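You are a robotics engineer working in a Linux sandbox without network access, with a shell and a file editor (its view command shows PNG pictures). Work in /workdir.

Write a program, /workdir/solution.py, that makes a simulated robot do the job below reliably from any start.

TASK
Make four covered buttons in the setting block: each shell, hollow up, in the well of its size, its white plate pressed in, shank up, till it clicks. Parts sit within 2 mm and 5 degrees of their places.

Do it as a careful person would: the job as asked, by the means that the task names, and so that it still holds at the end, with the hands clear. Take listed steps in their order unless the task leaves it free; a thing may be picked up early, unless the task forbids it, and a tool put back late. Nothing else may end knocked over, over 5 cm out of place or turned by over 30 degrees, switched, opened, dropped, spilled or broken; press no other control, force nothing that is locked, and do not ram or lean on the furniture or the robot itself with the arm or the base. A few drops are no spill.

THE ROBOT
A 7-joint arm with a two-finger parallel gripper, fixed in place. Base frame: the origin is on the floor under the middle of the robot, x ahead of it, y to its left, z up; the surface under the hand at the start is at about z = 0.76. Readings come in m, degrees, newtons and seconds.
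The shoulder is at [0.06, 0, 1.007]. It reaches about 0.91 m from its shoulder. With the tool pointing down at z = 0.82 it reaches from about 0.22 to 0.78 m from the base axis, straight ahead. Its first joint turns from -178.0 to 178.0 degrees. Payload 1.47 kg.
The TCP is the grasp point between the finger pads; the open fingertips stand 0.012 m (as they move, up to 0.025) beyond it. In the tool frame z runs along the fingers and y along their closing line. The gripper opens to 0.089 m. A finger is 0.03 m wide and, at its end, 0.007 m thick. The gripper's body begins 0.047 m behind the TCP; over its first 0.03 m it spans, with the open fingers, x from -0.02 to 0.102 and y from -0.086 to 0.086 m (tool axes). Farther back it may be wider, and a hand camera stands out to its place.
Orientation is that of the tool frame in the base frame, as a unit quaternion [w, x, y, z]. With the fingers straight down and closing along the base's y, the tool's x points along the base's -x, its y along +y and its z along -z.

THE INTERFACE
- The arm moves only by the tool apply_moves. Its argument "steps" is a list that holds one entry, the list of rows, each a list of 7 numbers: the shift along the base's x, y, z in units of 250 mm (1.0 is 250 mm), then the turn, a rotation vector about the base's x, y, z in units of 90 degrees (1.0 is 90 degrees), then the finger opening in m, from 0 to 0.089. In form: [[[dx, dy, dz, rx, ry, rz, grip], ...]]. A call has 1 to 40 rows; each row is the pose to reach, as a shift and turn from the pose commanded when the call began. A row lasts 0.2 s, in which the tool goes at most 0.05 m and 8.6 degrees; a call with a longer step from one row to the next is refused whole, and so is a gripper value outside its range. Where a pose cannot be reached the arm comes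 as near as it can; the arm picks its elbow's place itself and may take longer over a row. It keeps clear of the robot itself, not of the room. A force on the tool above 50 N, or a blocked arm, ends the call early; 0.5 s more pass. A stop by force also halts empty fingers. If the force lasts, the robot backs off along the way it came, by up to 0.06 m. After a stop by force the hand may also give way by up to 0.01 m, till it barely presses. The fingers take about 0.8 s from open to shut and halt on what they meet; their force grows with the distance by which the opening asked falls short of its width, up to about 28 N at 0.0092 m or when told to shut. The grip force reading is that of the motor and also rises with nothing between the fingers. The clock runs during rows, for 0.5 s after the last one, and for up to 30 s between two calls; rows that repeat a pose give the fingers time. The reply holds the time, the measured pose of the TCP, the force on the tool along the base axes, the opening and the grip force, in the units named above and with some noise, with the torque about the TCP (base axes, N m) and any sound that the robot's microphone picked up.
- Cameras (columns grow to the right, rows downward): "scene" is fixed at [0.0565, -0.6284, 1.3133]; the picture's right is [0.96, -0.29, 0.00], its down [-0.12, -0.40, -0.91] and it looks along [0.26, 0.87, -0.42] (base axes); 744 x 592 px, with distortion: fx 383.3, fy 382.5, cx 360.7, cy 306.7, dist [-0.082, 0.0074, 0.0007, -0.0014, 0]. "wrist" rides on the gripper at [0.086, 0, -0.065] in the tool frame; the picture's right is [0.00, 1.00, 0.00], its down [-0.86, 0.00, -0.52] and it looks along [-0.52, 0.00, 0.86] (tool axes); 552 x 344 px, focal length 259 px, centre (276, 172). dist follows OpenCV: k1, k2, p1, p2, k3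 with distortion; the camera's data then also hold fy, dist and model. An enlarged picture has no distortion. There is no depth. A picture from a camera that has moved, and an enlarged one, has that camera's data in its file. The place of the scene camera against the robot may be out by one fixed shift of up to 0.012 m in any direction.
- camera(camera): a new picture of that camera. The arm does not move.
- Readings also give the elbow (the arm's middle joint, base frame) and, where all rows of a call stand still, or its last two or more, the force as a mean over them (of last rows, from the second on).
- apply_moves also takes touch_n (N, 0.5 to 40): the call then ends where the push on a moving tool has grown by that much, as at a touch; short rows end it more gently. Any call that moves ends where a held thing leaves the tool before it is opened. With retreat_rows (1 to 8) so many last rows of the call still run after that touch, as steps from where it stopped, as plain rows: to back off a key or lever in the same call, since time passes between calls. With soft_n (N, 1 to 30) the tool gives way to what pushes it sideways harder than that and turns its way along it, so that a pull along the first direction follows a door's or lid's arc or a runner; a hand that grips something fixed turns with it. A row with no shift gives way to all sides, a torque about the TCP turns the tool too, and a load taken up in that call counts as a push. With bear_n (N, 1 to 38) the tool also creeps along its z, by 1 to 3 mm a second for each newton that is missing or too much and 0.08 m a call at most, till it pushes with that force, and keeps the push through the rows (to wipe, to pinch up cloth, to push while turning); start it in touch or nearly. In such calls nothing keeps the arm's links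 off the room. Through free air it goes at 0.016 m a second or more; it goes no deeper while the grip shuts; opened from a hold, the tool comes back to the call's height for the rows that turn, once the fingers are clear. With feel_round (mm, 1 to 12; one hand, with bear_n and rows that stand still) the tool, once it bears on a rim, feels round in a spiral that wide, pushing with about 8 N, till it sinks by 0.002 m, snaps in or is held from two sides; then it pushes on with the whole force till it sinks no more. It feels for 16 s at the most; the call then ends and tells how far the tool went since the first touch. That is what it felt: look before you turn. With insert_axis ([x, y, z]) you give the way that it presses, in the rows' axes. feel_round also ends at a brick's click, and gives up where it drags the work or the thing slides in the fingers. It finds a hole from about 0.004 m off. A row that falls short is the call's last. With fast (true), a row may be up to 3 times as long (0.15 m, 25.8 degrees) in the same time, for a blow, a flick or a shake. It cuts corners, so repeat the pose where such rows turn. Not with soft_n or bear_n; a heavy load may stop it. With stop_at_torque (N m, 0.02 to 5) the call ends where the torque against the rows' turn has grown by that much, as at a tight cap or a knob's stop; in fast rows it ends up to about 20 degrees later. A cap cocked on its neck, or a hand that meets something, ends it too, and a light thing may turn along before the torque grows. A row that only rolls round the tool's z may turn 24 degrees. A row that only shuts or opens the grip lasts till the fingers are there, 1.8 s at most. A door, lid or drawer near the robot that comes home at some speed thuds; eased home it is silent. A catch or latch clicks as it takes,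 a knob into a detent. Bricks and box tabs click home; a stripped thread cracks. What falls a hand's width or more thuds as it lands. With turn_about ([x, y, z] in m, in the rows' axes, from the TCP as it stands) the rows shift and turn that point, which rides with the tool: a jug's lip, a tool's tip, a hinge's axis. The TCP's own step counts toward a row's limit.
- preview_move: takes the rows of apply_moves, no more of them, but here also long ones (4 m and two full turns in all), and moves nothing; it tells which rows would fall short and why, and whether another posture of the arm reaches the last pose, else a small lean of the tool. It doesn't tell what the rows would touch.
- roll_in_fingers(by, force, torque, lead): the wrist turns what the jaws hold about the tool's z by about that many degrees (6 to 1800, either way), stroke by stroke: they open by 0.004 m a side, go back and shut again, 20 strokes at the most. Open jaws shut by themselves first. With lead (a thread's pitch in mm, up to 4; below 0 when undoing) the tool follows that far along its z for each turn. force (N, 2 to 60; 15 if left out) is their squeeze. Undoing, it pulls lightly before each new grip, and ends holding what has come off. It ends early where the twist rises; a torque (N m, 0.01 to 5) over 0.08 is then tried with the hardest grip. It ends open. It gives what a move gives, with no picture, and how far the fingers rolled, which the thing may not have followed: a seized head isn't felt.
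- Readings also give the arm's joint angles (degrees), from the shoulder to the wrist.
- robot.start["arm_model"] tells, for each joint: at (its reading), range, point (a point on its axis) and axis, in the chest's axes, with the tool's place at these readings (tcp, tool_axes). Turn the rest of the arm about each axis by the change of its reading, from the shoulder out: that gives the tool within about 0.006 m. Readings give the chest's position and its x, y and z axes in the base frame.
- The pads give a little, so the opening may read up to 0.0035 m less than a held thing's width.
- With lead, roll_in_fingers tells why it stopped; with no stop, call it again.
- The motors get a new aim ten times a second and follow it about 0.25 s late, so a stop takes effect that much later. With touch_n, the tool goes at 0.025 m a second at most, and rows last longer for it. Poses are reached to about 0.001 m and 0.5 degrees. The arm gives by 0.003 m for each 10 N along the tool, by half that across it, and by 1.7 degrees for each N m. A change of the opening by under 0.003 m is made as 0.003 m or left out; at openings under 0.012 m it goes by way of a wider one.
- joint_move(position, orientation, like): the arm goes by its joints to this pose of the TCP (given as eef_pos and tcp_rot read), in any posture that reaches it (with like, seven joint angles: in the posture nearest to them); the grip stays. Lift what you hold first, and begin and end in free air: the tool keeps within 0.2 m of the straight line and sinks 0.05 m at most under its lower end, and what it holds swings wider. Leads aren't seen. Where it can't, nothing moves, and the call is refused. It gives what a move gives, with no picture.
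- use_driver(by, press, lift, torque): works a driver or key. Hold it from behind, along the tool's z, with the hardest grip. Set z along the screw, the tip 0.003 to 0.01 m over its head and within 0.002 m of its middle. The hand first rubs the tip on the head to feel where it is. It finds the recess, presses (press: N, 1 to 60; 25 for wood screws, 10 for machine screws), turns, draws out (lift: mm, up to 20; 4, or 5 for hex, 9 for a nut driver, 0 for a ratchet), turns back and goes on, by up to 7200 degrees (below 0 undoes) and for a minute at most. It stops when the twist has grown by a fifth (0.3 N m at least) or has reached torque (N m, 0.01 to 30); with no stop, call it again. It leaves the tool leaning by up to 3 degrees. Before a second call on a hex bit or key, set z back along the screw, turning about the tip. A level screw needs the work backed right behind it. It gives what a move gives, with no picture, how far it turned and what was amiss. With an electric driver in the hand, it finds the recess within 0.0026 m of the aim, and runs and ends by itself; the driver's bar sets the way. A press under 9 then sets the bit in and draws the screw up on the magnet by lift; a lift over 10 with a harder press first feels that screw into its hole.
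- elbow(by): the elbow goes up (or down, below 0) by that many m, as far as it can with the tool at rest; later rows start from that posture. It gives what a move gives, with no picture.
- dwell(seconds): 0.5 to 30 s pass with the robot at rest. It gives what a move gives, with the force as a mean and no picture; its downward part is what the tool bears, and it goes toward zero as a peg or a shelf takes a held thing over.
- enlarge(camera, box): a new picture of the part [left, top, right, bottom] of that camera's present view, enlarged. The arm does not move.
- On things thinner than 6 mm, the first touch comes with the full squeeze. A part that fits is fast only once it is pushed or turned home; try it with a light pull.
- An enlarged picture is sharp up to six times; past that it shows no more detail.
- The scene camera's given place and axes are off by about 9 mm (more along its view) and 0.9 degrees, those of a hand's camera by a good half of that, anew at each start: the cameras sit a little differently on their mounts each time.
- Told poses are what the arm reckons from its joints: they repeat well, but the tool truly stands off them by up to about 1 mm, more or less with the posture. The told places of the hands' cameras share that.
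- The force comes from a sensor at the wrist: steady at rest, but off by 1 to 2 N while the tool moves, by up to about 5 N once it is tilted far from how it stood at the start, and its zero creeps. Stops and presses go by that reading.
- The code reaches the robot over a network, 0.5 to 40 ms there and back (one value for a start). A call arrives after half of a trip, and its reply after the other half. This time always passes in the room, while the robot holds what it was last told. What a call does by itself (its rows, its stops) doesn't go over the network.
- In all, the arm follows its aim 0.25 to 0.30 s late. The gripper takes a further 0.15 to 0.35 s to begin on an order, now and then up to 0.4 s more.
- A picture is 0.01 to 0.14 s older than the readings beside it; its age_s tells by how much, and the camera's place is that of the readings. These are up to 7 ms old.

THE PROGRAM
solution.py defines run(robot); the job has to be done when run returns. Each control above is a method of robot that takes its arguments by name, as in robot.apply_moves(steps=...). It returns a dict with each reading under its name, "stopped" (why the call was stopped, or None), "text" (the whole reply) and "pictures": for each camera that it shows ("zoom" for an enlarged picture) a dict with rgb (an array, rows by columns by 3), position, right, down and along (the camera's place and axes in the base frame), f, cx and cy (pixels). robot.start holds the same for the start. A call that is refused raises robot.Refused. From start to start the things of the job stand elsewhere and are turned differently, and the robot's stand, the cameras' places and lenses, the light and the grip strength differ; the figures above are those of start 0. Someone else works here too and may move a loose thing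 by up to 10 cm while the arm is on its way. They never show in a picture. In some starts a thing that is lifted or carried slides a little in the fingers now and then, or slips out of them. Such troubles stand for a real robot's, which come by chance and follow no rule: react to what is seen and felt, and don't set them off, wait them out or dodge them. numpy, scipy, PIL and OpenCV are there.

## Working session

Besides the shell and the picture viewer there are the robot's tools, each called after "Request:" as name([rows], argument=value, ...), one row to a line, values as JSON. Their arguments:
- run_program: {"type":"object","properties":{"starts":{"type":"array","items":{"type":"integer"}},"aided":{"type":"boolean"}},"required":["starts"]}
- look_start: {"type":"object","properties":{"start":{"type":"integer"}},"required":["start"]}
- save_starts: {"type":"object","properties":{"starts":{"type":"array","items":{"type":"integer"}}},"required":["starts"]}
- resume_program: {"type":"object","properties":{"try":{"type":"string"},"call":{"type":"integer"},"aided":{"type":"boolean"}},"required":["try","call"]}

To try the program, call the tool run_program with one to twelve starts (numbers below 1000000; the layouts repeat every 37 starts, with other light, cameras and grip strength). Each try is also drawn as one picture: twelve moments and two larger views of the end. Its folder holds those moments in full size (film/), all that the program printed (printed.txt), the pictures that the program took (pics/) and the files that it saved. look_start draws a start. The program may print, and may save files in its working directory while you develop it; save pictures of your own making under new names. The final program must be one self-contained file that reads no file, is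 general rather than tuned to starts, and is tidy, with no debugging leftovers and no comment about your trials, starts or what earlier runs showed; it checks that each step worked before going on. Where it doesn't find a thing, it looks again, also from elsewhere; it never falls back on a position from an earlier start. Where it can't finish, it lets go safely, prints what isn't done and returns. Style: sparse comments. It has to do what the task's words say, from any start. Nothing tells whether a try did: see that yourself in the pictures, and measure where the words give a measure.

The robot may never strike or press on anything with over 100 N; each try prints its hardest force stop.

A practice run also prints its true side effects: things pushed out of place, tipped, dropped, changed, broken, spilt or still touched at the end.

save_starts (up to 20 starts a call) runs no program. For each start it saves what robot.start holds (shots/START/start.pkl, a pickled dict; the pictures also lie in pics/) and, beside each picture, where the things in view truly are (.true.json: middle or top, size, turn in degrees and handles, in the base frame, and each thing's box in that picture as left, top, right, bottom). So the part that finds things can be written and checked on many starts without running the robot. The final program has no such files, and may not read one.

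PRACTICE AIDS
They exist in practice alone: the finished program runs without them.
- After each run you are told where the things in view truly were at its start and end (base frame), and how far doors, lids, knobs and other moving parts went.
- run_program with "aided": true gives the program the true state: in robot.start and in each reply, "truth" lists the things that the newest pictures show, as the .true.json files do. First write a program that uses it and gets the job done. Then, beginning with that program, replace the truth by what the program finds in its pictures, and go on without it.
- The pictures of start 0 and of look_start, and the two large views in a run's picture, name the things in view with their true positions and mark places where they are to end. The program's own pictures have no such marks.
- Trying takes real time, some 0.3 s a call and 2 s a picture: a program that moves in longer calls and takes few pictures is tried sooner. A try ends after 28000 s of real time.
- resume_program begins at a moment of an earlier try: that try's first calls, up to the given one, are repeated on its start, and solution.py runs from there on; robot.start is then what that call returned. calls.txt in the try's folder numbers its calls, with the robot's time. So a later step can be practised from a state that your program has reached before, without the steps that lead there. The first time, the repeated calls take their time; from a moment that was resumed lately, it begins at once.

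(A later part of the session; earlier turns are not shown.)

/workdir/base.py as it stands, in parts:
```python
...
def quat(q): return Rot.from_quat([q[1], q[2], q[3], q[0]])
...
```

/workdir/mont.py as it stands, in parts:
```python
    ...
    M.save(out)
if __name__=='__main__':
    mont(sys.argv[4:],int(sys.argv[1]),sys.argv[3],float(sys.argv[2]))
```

```bash
cd /workdir; cat > v.py <<'E'
import pickle,numpy as np,sys
from PIL import Image
from base import *
np.set_printoptions(precision=4,suppress=True,linewidth=150)
D=pickle.load(open('runs/005_start7/data.pkl','rb'))
def M(ims,cols,out):
    w=max(i.shape[1] for i in ims);h=max(i.shape[0] for i in ims)
    A=np.zeros((h*((len(ims)+cols-1)//cols),w*cols,3),np.uint8)
    for k,i in enumerate(ims): A[(k//cols)*h:(k//cols)*h+i.shape[0],(k%cols)*w:(k%cols)*w+i.shape[1]]=i
    Image.fromarray(A).save(out)
for d in D[:14]:
    w=d['full'];z=d['zoom'];R=quat(d['rot'])
    print(d['tag'],R.inv().apply(w['position']-d['pos']),R.inv().apply(w['along']),R.inv().apply(w['right']),z['f'],z['cx'],z['cy'],z['rgb'].shape,np.abs(z['along']-w['along']).max())
M([d['full']['rgb'] for d in D[:10]]+[d['zoom']['rgb'] for d in D[:2]],3,'m1.png')
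M([d['zoom']['rgb'] for d in D[10:22]],3,'m2.png')
M([d['zoom']['rgb'] for d in D[22:]],3,'m3.png')
E
python3 v.py
```

```text
block [ 0.0867  0.0007 -0.0649] [-0.5178 -0.0012  0.8554] [-0.0015  1.      0.0004] 408.5 277.6 172.0 (344, 552, 3) 9.999999999998899e-05
block [ 0.0869  0.0008 -0.0648] [-0.5183 -0.0001  0.8552] [-0.001   1.     -0.0005] 406.8 279.1 172.8 (344, 552, 3) 0.0
block [ 0.0857  0.0007 -0.0647] [-0.5169 -0.0014  0.856 ] [0.0006 1.     0.002 ] 406.8 278.4 172.8 (344, 552, 3) 0.0
block [ 0.0857 -0.     -0.0645] [-0.5171  0.0005  0.8559] [-0.0008  1.     -0.0012] 405.0 276.8 172.0 (344, 552, 3) 0.0
block [ 0.0854 -0.0005 -0.0648] [-0.516  -0.0003  0.8567] [-0.0002  1.      0.0003] 406.8 276.0 172.8 (344, 552, 3) 0.0
block [ 0.086   0.0005 -0.0648] [-0.519  -0.0016  0.8547] [-0.0008  1.      0.0014] 406.8 278.4 172.8 (344, 552, 3) 0.0
block [ 0.0871  0.0003 -0.0647] [-0.5179 -0.      0.8555] [-0.0002  1.     -0.0001] 406.8 276.8 169.6 (344, 552, 3) 0.0
block [ 0.0866 -0.0006 -0.0647] [-0.5168  0.0001  0.8561] [-0.0008  1.     -0.0006] 408.5 276.0 170.4 (344, 552, 3) 9.999999999998899e-05
block [ 0.0862 -0.0009 -0.0648] [-0.5161  0.0008  0.8565] [-0.0004  1.     -0.0012] 405.0 275.2 172.0 (344, 552, 3) 0.0
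block [ 0.0871 -0.0002 -0.0645] [-0.5175  0.0012  0.8558] [ 0.0002  1.     -0.0012] 406.8 276.8 169.6 (344, 552, 3) 0.0
green button shell [ 0.0863  0.0009 -0.0648] [-0.5174 -0.0001  0.8558] [-0.0015  1.     -0.0007] 865.0 284.3 173.7 (344, 552, 3) 0.0
green button shell [ 0.0863  0.0009 -0.0648] [-0.5177 -0.0011  0.8556] [0.001  1.     0.0019] 1153.0 284.9 387.9 (344, 552, 3) 0.00010000000000000286
green button shell [ 0.0863 -0.0008 -0.0648] [-0.515  -0.0003  0.8571] [-0.0005  1.0001  0.0001] 1276.5 266.1 563.8 (344, 552, 3) 9.999999999998899e-05
red button shell [ 0.0866  0.0008 -0.065 ] [-0.5189 -0.0007  0.8549] [0.0011 1.     0.0015] 1747.0 286.1 188.9 (344, 552, 3) 0.0
```

View /workdir/m1.png

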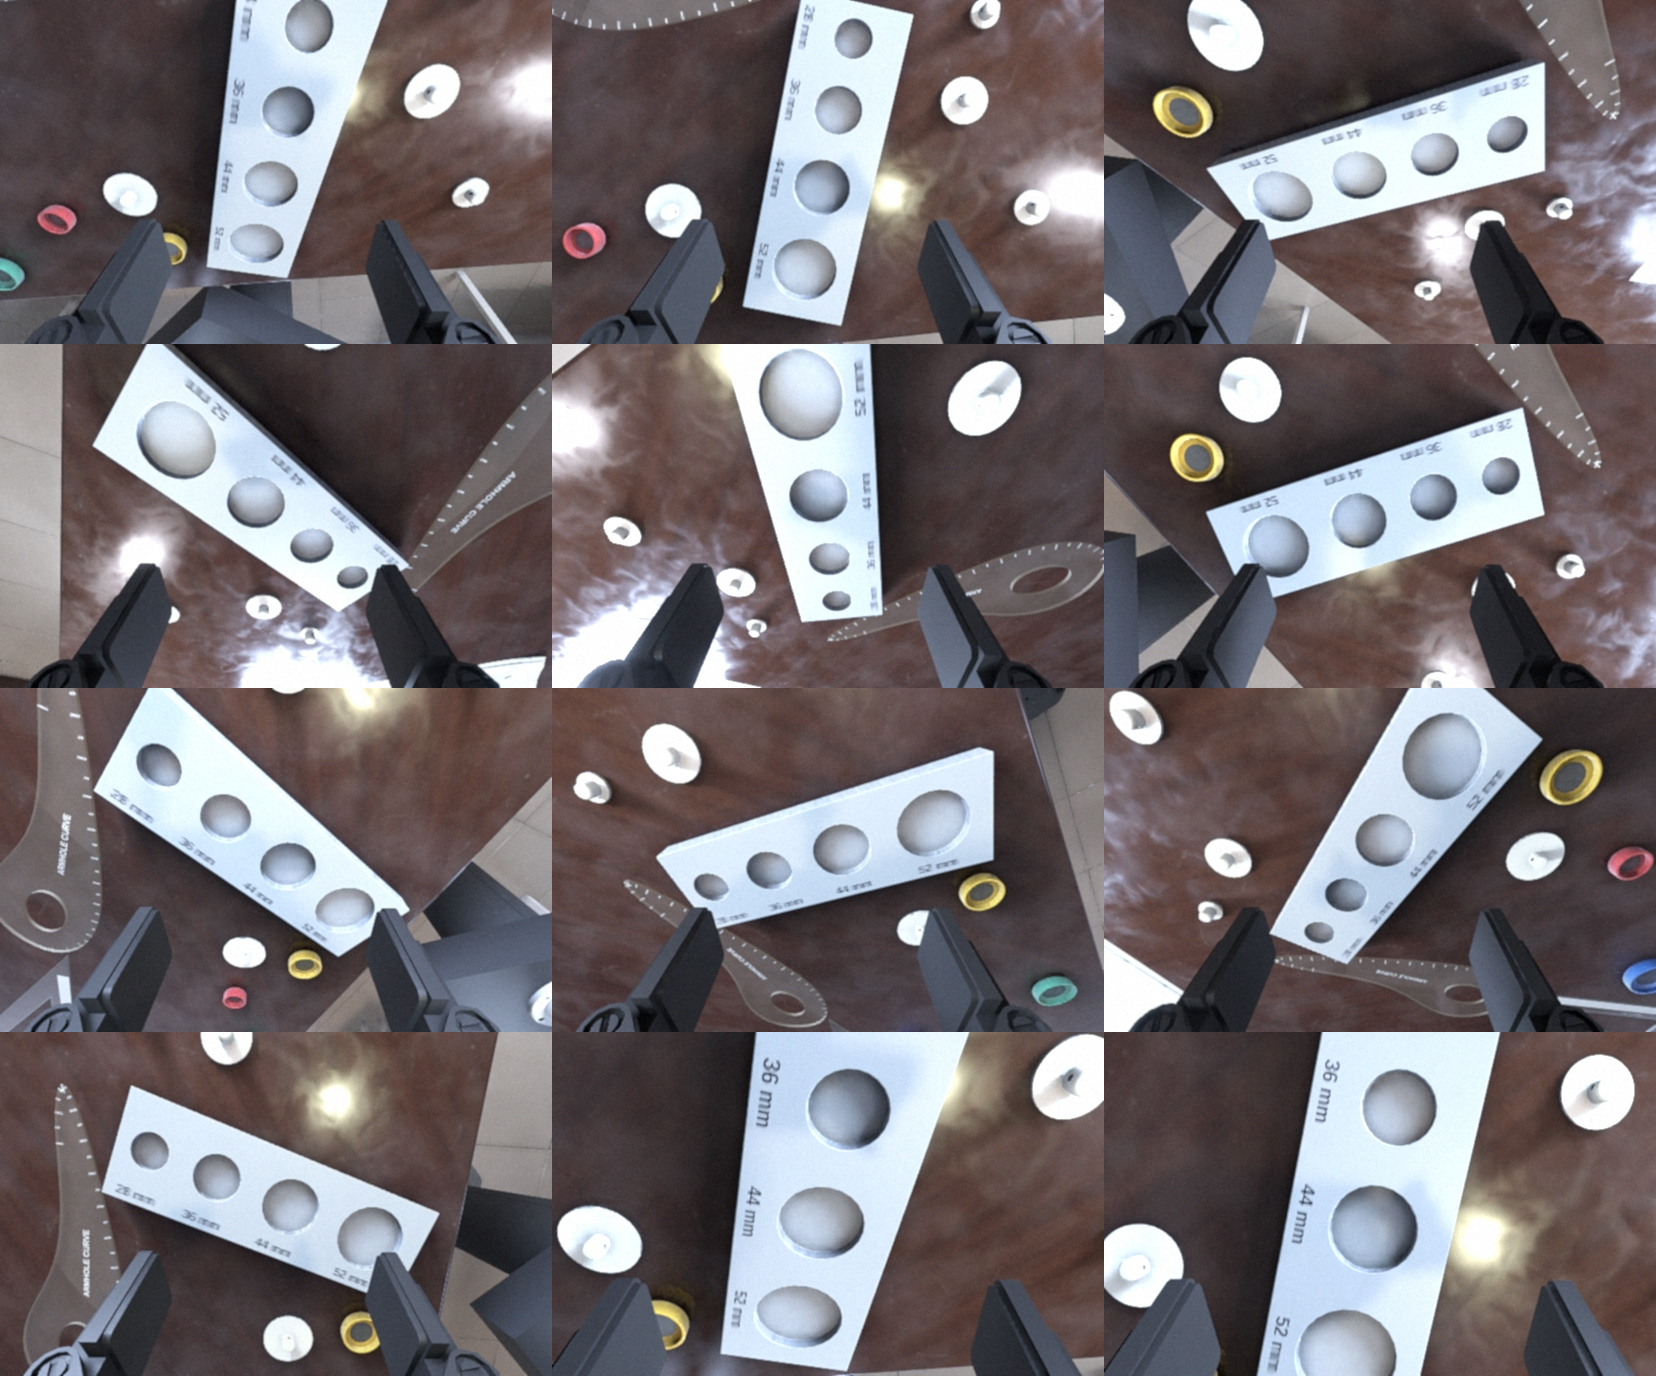

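View /workdir/m2.png

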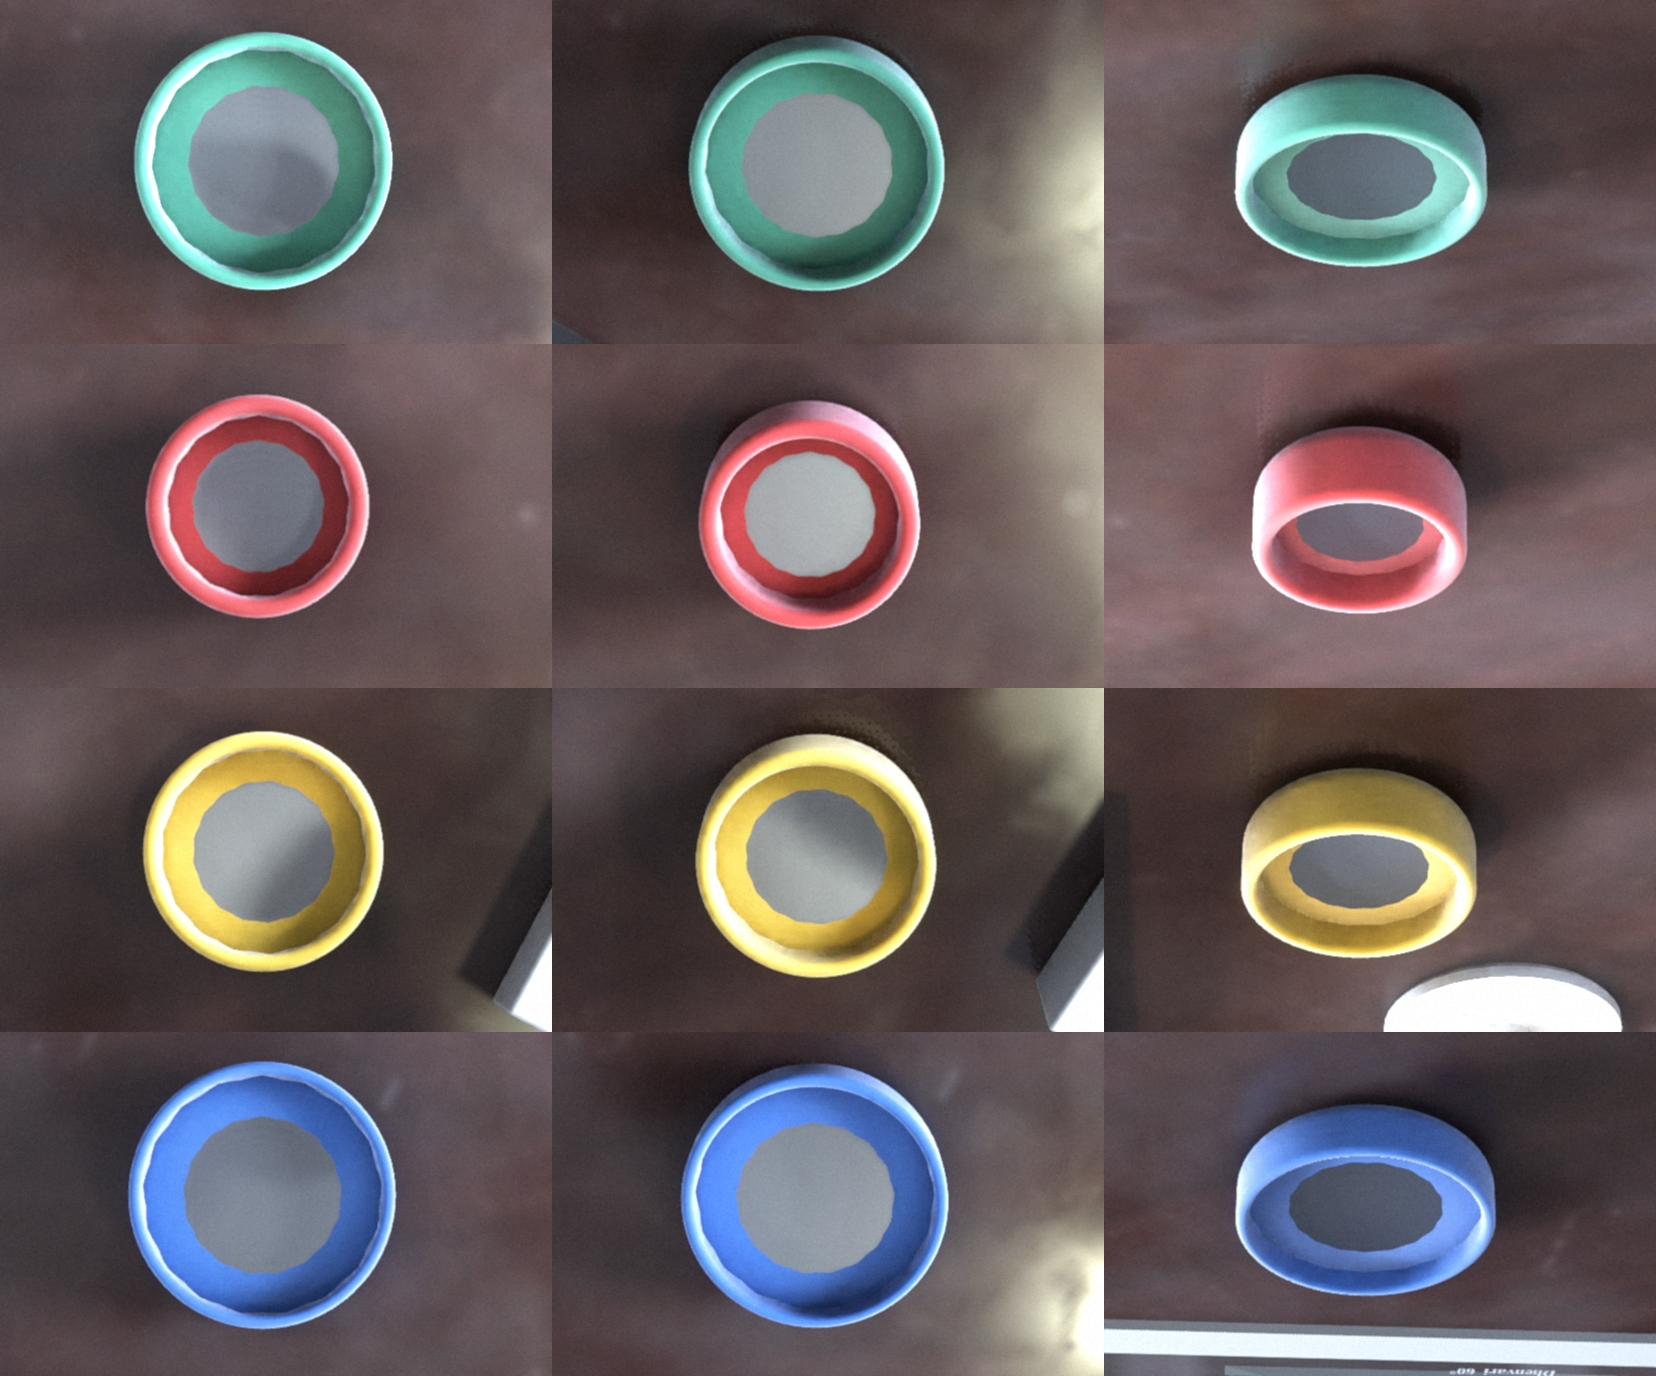

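View /workdir/m3.png

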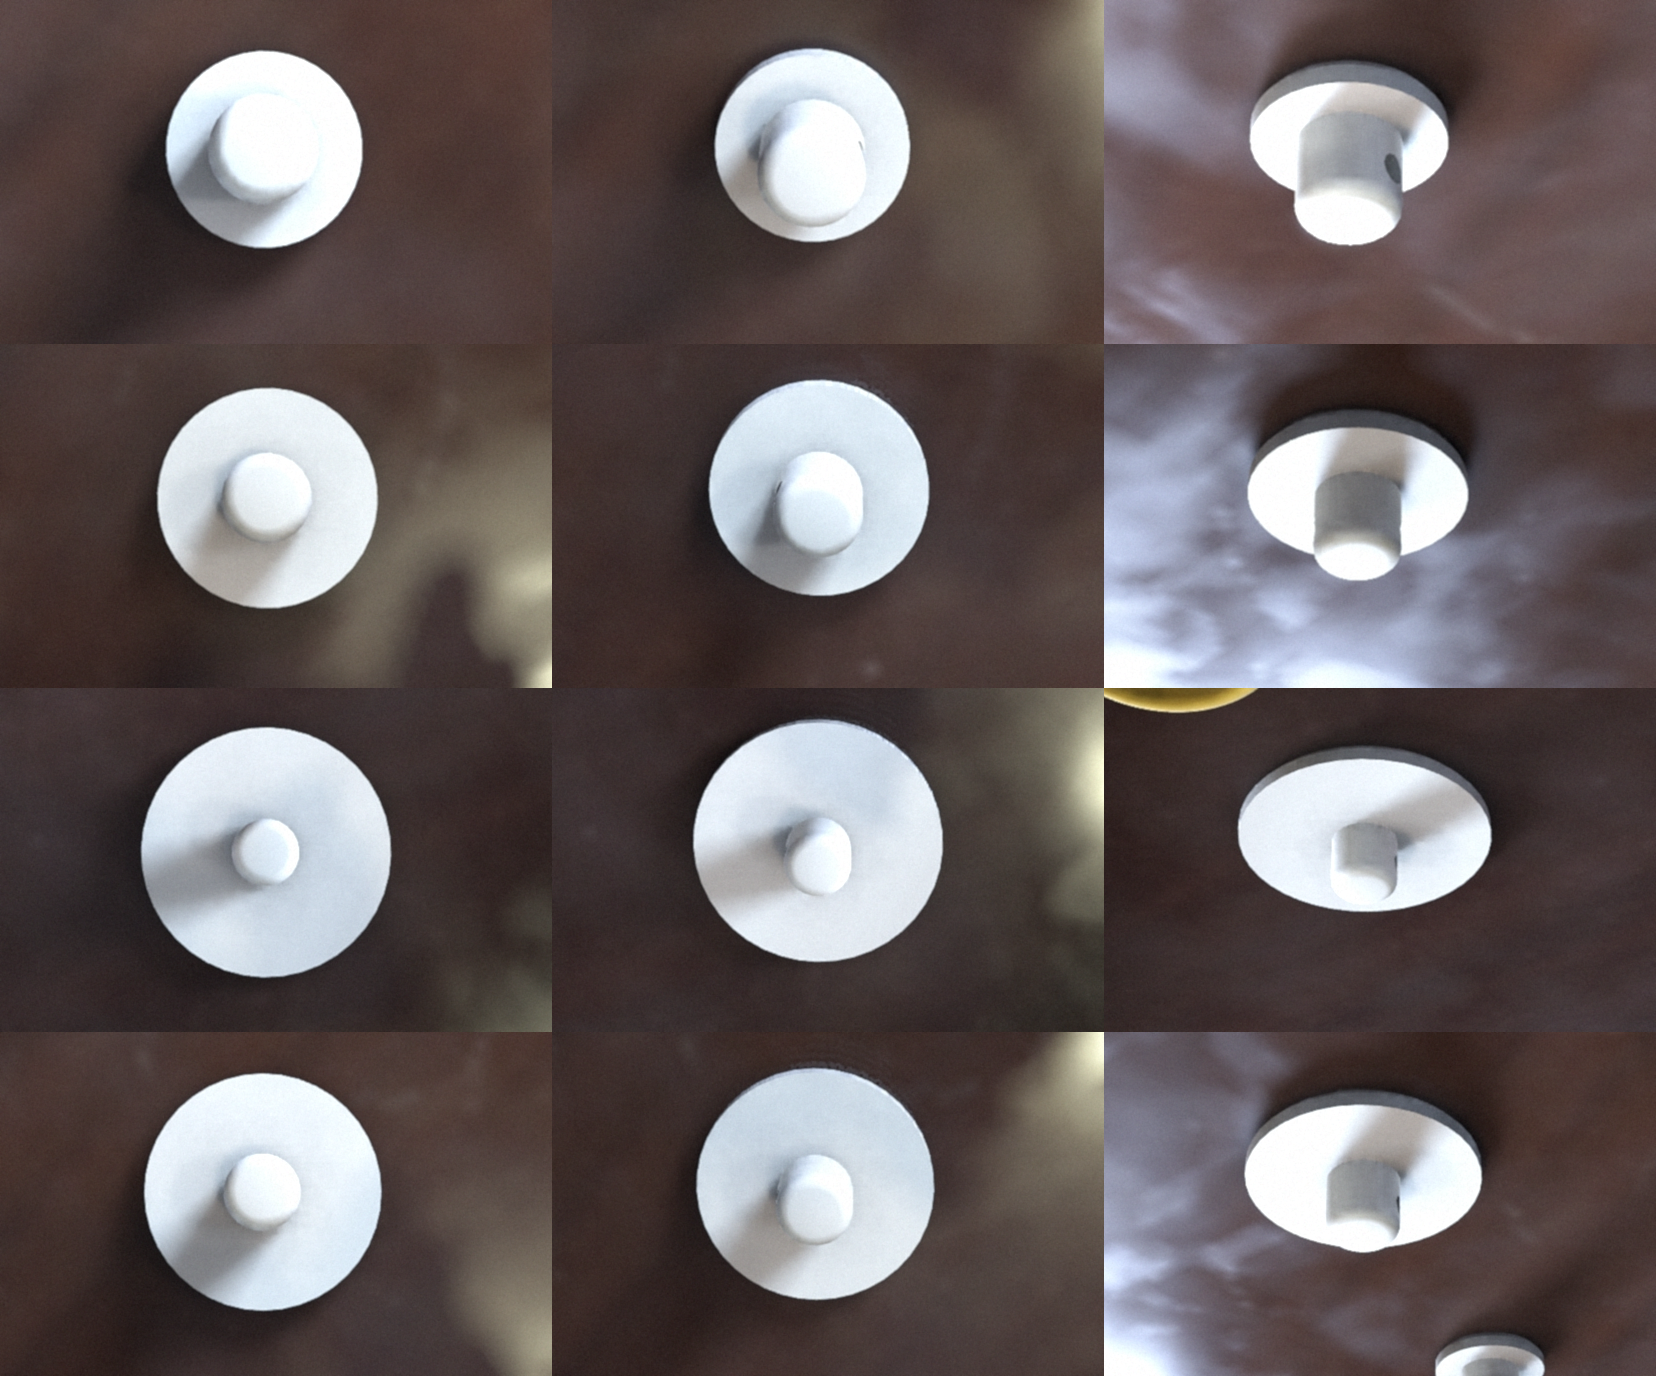

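```bash
cd /workdir; cat > v2.py <<'E'
import pickle,numpy as np,sys,cv2
from PIL import Image
from base import *
np.set_printoptions(precision=4,suppress=True,linewidth=150)
D=pickle.load(open('runs/005_start7/data.pkl','rb'))
for d in D:
    w=d['full'];R=quat(d['rot'])
    Rc=np.array([w['right'],w['down'],w['along']]).T
    N=np.array([[0,1,0],[-.8557,0,-.5175],[-.5175,0,.8557]]).T
    Rt=Rot.from_matrix(Rc@N.T)
    print(d['tag'][:8],(w['position']-d['pos']-Rt.apply([0.0863,0,-0.0648]))*1000,(Rt*R.inv()).as_rotvec(degrees=True),d['pos'])
# rectified
ims=[]
c=np.array([.444,.304,.78]);y=np.radians(-153);ux=np.array([np.cos(y),np.sin(y),0]);uy=np.array([-np.sin(y),np.cos(y),0])
X,Y=np.meshgrid(np.arange(-140,140,.25)/1000,np.arange(55,-55,-.25)/1000)
P=c+X[...,None]*ux+Y[...,None]*uy
for k in (1,5,9):
    w=D[k]['full'];d=P-w['position'];z=d@w['along']
    ims.append(cv2.remap(w['rgb'],(w['cx']-.5+w['f']*(d@w['right'])/z).astype('f'),(w['cy']-.5+w['f']*(d@w['down'])/z).astype('f'),cv2.INTER_CUBIC))
Image.fromarray(np.vstack(ims)).save('m1.png')
E
python3 v2.py
```

```text
block [ 0.5999 -0.1974  0.1518] [ 0.0076  0.0328 -0.0826] [0.4583, 0.3156, 0.8872]
block [ 0.8426 -0.2885  0.323 ] [-0.033   0.0423 -0.0644] [0.4212, 0.2856, 0.8849]
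block [ 0.7326 -0.4651 -0.2081] [0.0263 0.1188 0.0325] [0.4418, 0.322, 0.8874]
block [ 0.5188 -0.2166 -0.3722] [ 0.0693 -0.0035 -0.0494] [0.4277, 0.3105, 0.887]
block [ 0.8769 -0.2359 -0.1973] [-0.0485  0.0925 -0.0091] [0.4266, 0.2982, 0.8873]
block [ 0.4005 -0.3835  0.0089] [-0.1152  0.0741 -0.0118] [0.4471, 0.2846, 0.8869]
block [ 0.6086 -0.5793 -0.0359] [ 0.0054  0.0203 -0.0086] [0.4613, 0.2974, 0.887]
block [ 0.6604 -0.2784 -0.1506] [-0.0467  0.0279 -0.0464] [0.4463, 0.2855, 0.8873]
block [ 0.7081 -0.4174 -0.1191] [-0.0411  0.1059 -0.0243] [0.4343, 0.2888, 0.887]
block [ 0.736  -0.4804  0.0325] [-0.0513  0.0463 -0.0115] [0.4299, 0.3167, 0.8865]
green bu [ 0.8024 -0.1786  0.0199] [ 0.0085  0.0035 -0.0947] [0.1346, 0.4156, 0.8174]
green bu [ 0.8157 -0.1371  0.0018] [0.0038 0.1093 0.0599] [0.1387, 0.4399, 0.8928]
green bu [ 0.7427 -0.4195 -0.2925] [-0.134   0.1004 -0.0232] [0.099, 0.3793, 0.9056]
red butt [ 0.7643 -0.3667  0.3505] [-0.0607  0.0775  0.0987] [0.2503, 0.3902, 0.889]
red butt [ 0.8292 -0.2673  0.3446] [0.0376 0.0746 0.0062] [0.261, 0.413, 0.8927]
red butt [ 1.0216 -0.0852 -0.0625] [ 0.0175  0.0541 -0.0472] [0.2059, 0.3655, 0.9056]
yellow b [ 0.7642 -0.4437  0.132 ] [0.0759 0.0634 0.0102] [0.2735, 0.2926, 0.889]
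yellow b [ 0.7482 -0.2721  0.0165] [-0.0045 -0.0242 -0.0188] [0.289, 0.3131, 0.8932]
yellow b [ 1.0247 -0.0308  0.12  ] [-0.0169  0.1256  0.0777] [0.2257, 0.2757, 0.905]
blue but [ 0.9138 -0.3008 -0.1729] [ 0.0325  0.0613 -0.0171] [0.2493, 0.5703, 0.889]
blue but [ 0.8652 -0.1478 -0.3048] [0.0138 0.1183 0.0298] [0.2575, 0.5944, 0.8926]
blue but [ 1.2017 -0.0989 -0.0453] [-0.0806  0.0769 -0.0455] [0.2087, 0.5395, 0.9051]
tiny but [ 0.8892 -0.358   0.2571] [0.0114 0.0226 0.0469] [0.5875, 0.2611, 0.8894]
tiny but [ 0.4941 -0.4195  0.0383] [-0.0744  0.018   0.1042] [0.61, 0.2735, 0.8936]
tiny but [ 0.6769 -0.5948 -0.1705] [ 0.063   0.0532 -0.0702] [0.5377, 0.2695, 0.9053]
small bu [ 0.9194 -0.6308 -0.0502] [-0.0276  0.0579 -0.0419] [0.4918, 0.1289, 0.8897]
small bu [ 0.6807 -0.4779 -0.1708] [-0.0223  0.0136  0.0466] [0.5167, 0.1358, 0.8934]
small bu [ 0.9656 -0.2404 -0.1315] [0.0292 0.211  0.0595] [0.4446, 0.1445, 0.9054]
large bu [ 0.5567 -0.5017 -0.141 ] [ 0.0174  0.0663 -0.0189] [0.3094, 0.3499, 0.8897]
large bu [ 0.8969 -0.2464  0.2783] [ 0.0942  0.0168 -0.0371] [0.3243, 0.3714, 0.893]
large bu [ 0.6811 -0.3294 -0.308 ] [-0.008   0.0981  0.0911] [0.2625, 0.3334, 0.9054]
medium b [ 0.5842 -0.3379  0.2329] [0.0599 0.0506 0.0931] [0.526, 0.2288, 0.8895]
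medium b [ 0.8598 -0.4506 -0.1024] [0.036  0.0233 0.007 ] [0.5492, 0.2404, 0.8938]
medium b [ 0.7847 -0.0623 -0.3009] [-0.0452  0.1195  0.0167] [0.4767, 0.2367, 0.9054]
```

View /workdir/m1.png

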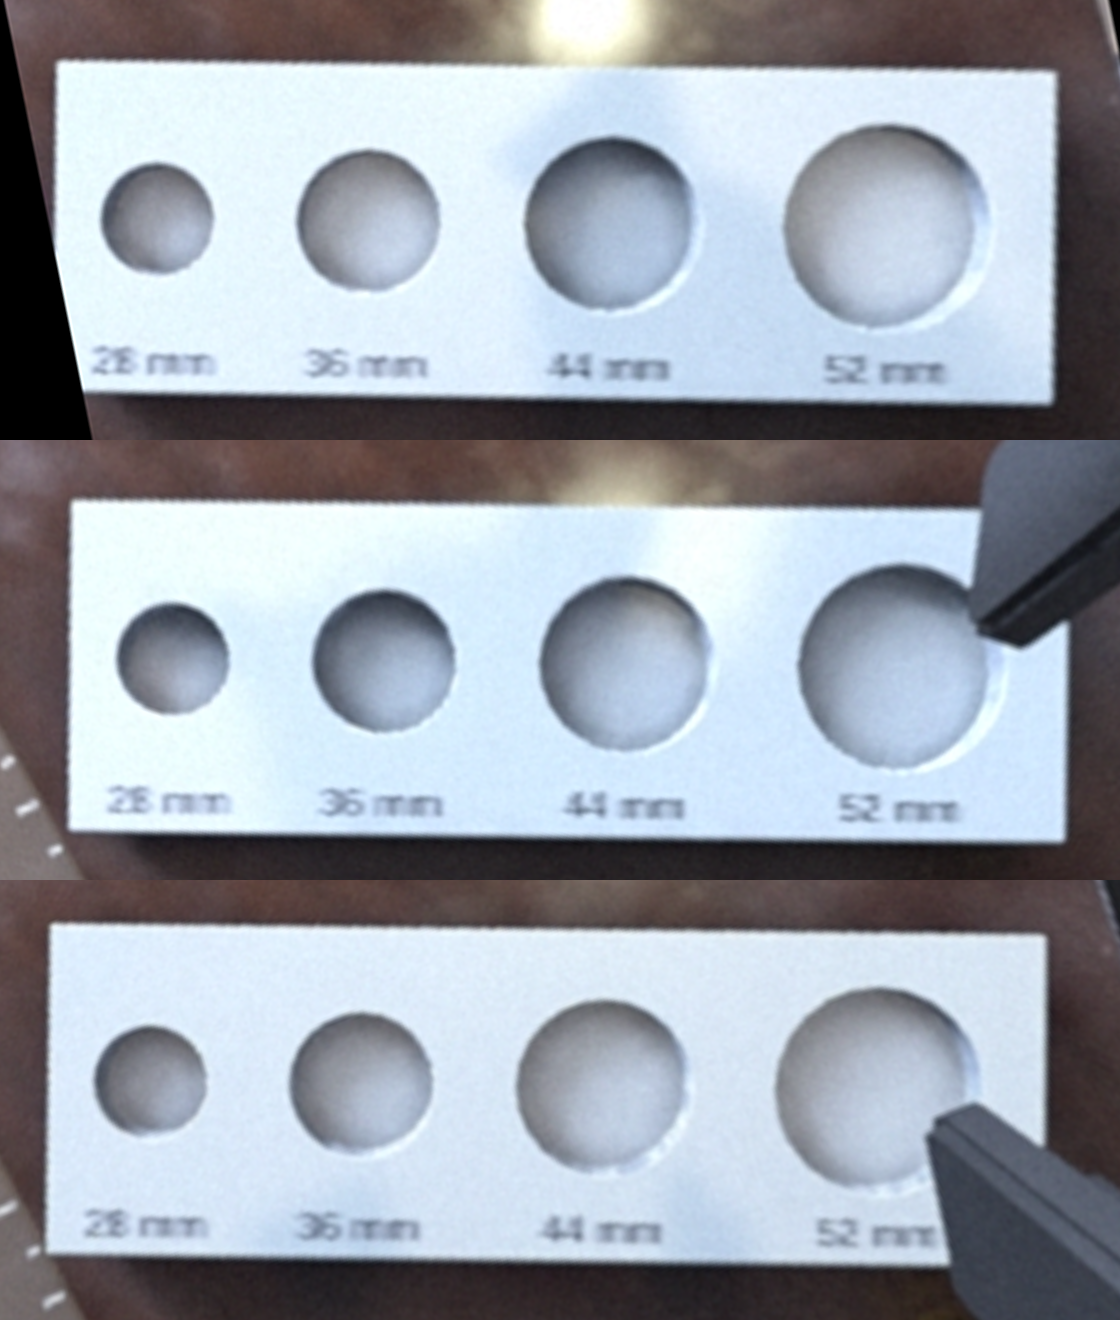

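```bash
cd /workdir; cat > lab.py <<'E'
import pickle,numpy as np,cv2
from PIL import Image
from scipy.optimize import least_squares
from scipy.ndimage import gaussian_filter1d
from base import *
np.set_printoptions(precision=4,suppress=True,linewidth=170)
def M(ims,cols,out):
    w=max(i.shape[1] for i in ims);h=max(i.shape[0] for i in ims)
    A=np.zeros((h*((len(ims)+cols-1)//cols),w*cols,3),np.uint8)
    for k,i in enumerate(ims): A[(k//cols)*h:(k//cols)*h+i.shape[0],(k%cols)*w:(k%cols)*w+i.shape[1]]=i
    Image.fromarray(A).save(out)
def campose(w,e):
    Rc=Rot.from_matrix(np.array([w['right'],w['down'],w['along']]).T).as_matrix()
    return w['position']+Rc@e[:3], Rc@Rot.from_rotvec(e[3:6]).as_matrix()
def proj(w,e,P):
    c,R=campose(w,e);d=(P-c)@R
    f=w['f']*(1+(e[6] if len(e)>6 else 0))
    return np.stack([w['cx']+f*d[...,0]/d[...,2],w['cy']+f*d[...,1]/d[...,2]],-1)
def edges(img,uv,n,rng):
    s=np.arange(-rng-2,rng+2.01,.5);t=np.stack([-n[:,1],n[:,0]],1)
    prof=0
    for k in(-1,0,1):
        q=uv[:,None]+s[None,:,None]*n[:,None]+k*t[:,None]-.5
        prof=prof+cv2.remap(img,q[...,0].astype('f'),q[...,1].astype('f'),cv2.INTER_CUBIC,borderMode=cv2.BORDER_REPLICATE)/3
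    g=np.linalg.norm(gaussian_filter1d(prof,1.5,axis=1,order=1),axis=2)*2
    gg=g*np.exp(-.5*(s/rng)**2);gg[:,:4]=0;gg[:,-4:]=0
    i=gg.argmax(1).clip(1,len(s)-2);r=np.arange(len(uv));a,b,c=g[r,i-1],g[r,i],g[r,i+1]
    off=s[i]+.25*((a-c)/np.minimum(a-2*b+c,-1e-6)).clip(-2,2)
    ok=(b>=a)&(b>=c)&(b>5)&(uv[:,0]>3)&(uv[:,1]>3)&(uv[:,0]<img.shape[1]-3)&(uv[:,1]<img.shape[0]-3)
    return uv+off[:,None]*n,b,ok
E
cat > ba.py <<'E'
from lab import *
D=pickle.load(open('runs/005_start7/data.pkl','rb'))[:10]
V=[d[k] for d in D for k in('zoom','full')]
for w in V:w['img']=w['rgb'].astype('f')
x=np.array([0,0,0,0,0,0,0, .444,.304,.78,np.radians(-153.5),0,0, .127,.042, -.101,-.0475,.0143,.0845,.002, .0145,.0185,.0225,.0265])
def model(x,dt=0):
    R=Rot.from_euler('ZYX',x[10:13]);L,W=x[13:15];P=[];g=[]
    t=np.linspace(-.95,.95,40)+dt;t2=t[::2]
    for k,(a,b) in enumerate([(t*L,W+0*t),(t*L,-W+0*t),(L+0*t2,t2*W),(-L+0*t2,t2*W)]):P.append(np.stack([a,b,0*a],1));g+=[k]*len(a)
    a=np.linspace(0,2*np.pi,60,endpoint=False)+dt
    for k in range(4):P.append(np.stack([x[15+k]+x[20+k]*np.cos(a),x[19]+x[20+k]*np.sin(a),0*a],1));g+=[4+k]*len(a)
    return R.apply(np.vstack(P))+x[7:10],np.array(g)
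def run(x,free,rngs,V):
  for rng in rngs:
    O=[];P,g=model(x);P2,_=model(x,1e-3)
    for w in V:
        uv=proj(w,x[:7],P);t=proj(w,x[:7],P2)-uv;t/=np.linalg.norm(t,axis=1)[:,None];n=np.stack([t[:,1],-t[:,0]],1)
        q,b,ok=edges(w['img'],uv,n,rng);O.append((q,n,ok))
    def res(y):
        z=x.copy();z[free]=y;P,_=model(z)
        return np.concatenate([((proj(w,z[:7],P)-q)*n).sum(1)[ok] for w,(q,n,ok) in zip(V,O)])
    r=least_squares(res,x[free],loss='cauchy',f_scale=max(.3,rng/8),x_scale=.001);x=x.copy();x[free]=r.x
  print(np.median(abs(r.fun)),'cam',x[:3]*1000,np.degrees(x[3:6]),x[6],'\n pose',x[7:10],np.degrees(x[10:13]),'\n geo',x[13:]*1000)
  return x
if __name__=='__main__':
  x=run(x,[0,1,2,3,4,5,7,8,9,10],[14,10,8,5],V)
  x=run(x,[i for i in range(24) if i!=6],[4,3,2,2],V)
  x0=run(x,[i for i in range(24) if i!=6],[2,2],V[::2])
  x1=run(x,[i for i in range(24) if i!=6],[2,2],V[1::2])
  x2=run(x,list(range(24)),[2,2],V[::2])
  np.save('x7.npy',x0)
  for w in V[::2]: run(x0,[7,8,9],[2],[w]) if 0 else None
E
time python3 ba.py
```

```text
0.3873207010623919 cam [ 2.8257  2.7799 -3.3588] [ 0.1525  0.0397 -0.3207] 0.0 
 pose [0.444  0.3037 0.7799] [-153.35    0.      0.  ] 
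 geo [ 127.    42.  -101.   -47.5   14.3   84.5    2.    14.5   18.5   22.5   26.5]
0.1525743185660215 cam [  3.5042   3.6447 -42.4609] [ 0.2493  0.0182 -0.293 ] 0.0 
 pose [0.4443 0.3039 0.7798] [-153.371    -0.117    -0.1164] 
 geo [ 151.3833   50.226  -120.1295  -55.9208   17.8336  101.0068    2.3761   17.0435   21.7722   26.5138   31.2376]
0.1540592522817899 cam [  3.4069   3.5636 -43.4443] [ 0.2336  0.043  -0.3167] 0.0 
 pose [0.4443 0.3039 0.7798] [-153.3463   -0.0939   -0.0088] 
 geo [ 151.941    50.3626 -120.6633  -56.2235   17.8318  101.3739    2.4333   17.1682   21.8961   26.6597   31.3991]
0.13088856897151618 cam [  3.4904   3.7443 -38.9778] [ 0.2824  0.0139 -0.384 ] 0.0 
 pose [0.4444 0.3039 0.7798] [-153.274    -0.1349   -0.2466] 
 geo [ 149.2733   49.6186 -118.3938  -55.0604   17.6362   99.5926    2.3322   16.7446   21.3661   26.061    30.725 ]
0.15546226481749312 cam [  3.4227   3.5651 -43.938 ] [ 0.2325  0.0411 -0.3171] 0.00027406577611544604 
 pose [0.4443 0.3039 0.7798] [-153.3461   -0.0949   -0.0164] 
 geo [ 152.2059   50.447  -120.8736  -56.3187   17.8647  101.5583    2.4369   17.1986   21.9337   26.7057   31.4561]
real	0m6.017s
user	0m10.129s
sys	0m0.263s
```

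```bash
cd /workdir; cat > ba2.py <<'E'
from lab import *
import ba
x=ba.x.copy()
x=ba.run(x,[0,1,2,3,4,5,7,8,9,10],[14,10,8,5],ba.V)
x=ba.run(x,[i for i in range(24) if i not in(6,13)],[4,3,2,2],ba.V[::2])
np.save('x7.npy',x);e=x[:6]
D=pickle.load(open('runs/005_start7/data.pkl','rb'))[10:]
C={'green':(.141,.454,22),'red':(.267,.426,14),'yellow':(.296,.325,18),'blue':(.261,.608,26),'tiny':(.622,.28,11),'small':(.529,.141,15),'large':(.332,.383,23),'medium':(.561,.247,19)}
A=np.linspace(0,2*np.pi,180,endpoint=False)
def rings(prof): return np.vstack([np.stack([r*np.cos(A),r*np.sin(A),z+0*A],1) for r,z in prof])
def shell(p):
    r,fb,ft,h,rd,zd=p[3:9];t=np.radians([0,15,30,45,60,75,90])
    return rings([(r-fb+fb*np.cos(a),fb-fb*np.sin(a)) for a in t]+[(r-ft+ft*np.cos(a),h-ft+ft*np.sin(a)) for a in t]+[(rd,zd)])+p[:3]
def plate(p):
    r,t=p[3:5]
    return rings([(r,0),(r,t)])+p[:3]
ims=[]
for k in range(8):
    V=[d['zoom'] for d in D[3*k:3*k+3]];n=D[3*k]['tag'].split()[0];c=C[n]
    sh=k<4
    p=np.array([c[0],c[1],.76,c[2]/1000]+([.001,.00125,.013,c[2]*.0006,.003] if sh else [.0025]));f=shell if sh else plate
    for it,rng in enumerate([10,8,5,3,3,2,2]):
        free=[0,1] if it<2 else ([0,1,3,4,5,6,7,8] if sh else [0,1,2,3,4])
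        P=f(p);O=[]
        for w in V:
            uv=proj(w,e,P);N=len(P)-180*sh
            h=cv2.convexHull(uv[:N].astype('f'),returnPoints=False)[:,0]
            h=h[::2]
            if sh:h=np.r_[h,np.arange(N,N+180,2)]
            else:h=np.r_[h[h>=180],np.arange(180,360,2)] if 0 else h
            nx=h//180*180+(h+1)%180;pv=h//180*180+(h-1)%180
            t=uv[nx]-uv[pv];t/=np.linalg.norm(t,axis=1)[:,None];nn=np.stack([t[:,1],-t[:,0]],1)
            q,b,ok=edges(w['rgb'].astype('f'),uv[h],nn,rng);O.append((h,q,nn,ok))
        def res(y):
            z=p.copy();z[free]=y;P=f(z)
            return np.concatenate([((proj(w,e,P[h])-q)*nn).sum(1)[ok] for w,(h,q,nn,ok) in zip(V,O)])
        r=least_squares(res,p[free],loss='cauchy',f_scale=max(.4,rng/8),x_scale=.001);p[free]=r.x
    print(n,p*1000,np.median(abs(r.fun)))
    w=V[2];im=cv2.resize(w['rgb'],None,fx=3,fy=3,interpolation=cv2.INTER_CUBIC)
    for u in proj(w,e,f(p)[O[2][0]]):cv2.circle(im,tuple((u*3).astype(int)),1,(0,255,0) if k else (255,0,0),-1)
    if not sh:
        for u in proj(w,e,rings([(.0055,.0025),(.0055,.0125),(.004,.014),(p[3],p[4])])[::4]+p[:3]):cv2.circle(im,tuple((u*3).astype(int)),1,(255,0,0),-1)
    ims.append(im[150:900,380:1230])
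M([ims[i] for i in (0,1,4,6)],2,'m1.png')
E
time python3 ba2.py
```

```text
0.3873207010623919 cam [ 2.8257  2.7799 -3.3588] [ 0.1525  0.0397 -0.3207] 0.0 
 pose [0.444  0.3037 0.7799] [-153.35    0.      0.  ] 
 geo [ 127.    42.  -101.   -47.5   14.3   84.5    2.    14.5   18.5   22.5   26.5]
0.15993815789954516 cam [ 2.8162  3.0352 -3.2635] [ 0.2273  0.0414 -0.2798] 0.0 
 pose [0.4444 0.3038 0.7798] [-153.3778   -0.1      -0.0917] 
 geo [ 127.       42.0962 -100.871   -46.9939   14.9086   84.7427    2.0002   14.3539   18.3075   22.2865   26.2541]
green [141.704  453.8491 760.      22.1233   0.6771   1.9452  13.5403  13.4891   4.135 ] 0.19745090561132378
red [267.0375 425.4497 760.      14.0655   1.1774   1.4357  13.5016   8.5891   2.9815] 0.19062019973856514
yellow [296.3798 324.4198 760.      18.0861   1.1735   1.9581  13.8514  11.0283   2.9479] 0.1680534763377457
blue [261.0504 607.7632 760.      26.2299   5.6564   3.955   14.5094  15.7528   4.6034] 0.21071591026278902
tiny [622.312  279.3362 760.722   11.2172   1.9613] 0.14166636022989443
small [529.8061 140.253  761.7338  15.117    2.26  ] 0.1706007487863723
large [332.463  382.3369 760.6501  23.1951   2.6257] 0.10509868143582948
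medium [560.9745 246.6086 761.3085  19.1525   2.4054] 0.13369089140877624
real	0m8.979s
user	0m11.419s
sys	0m0.343s
```

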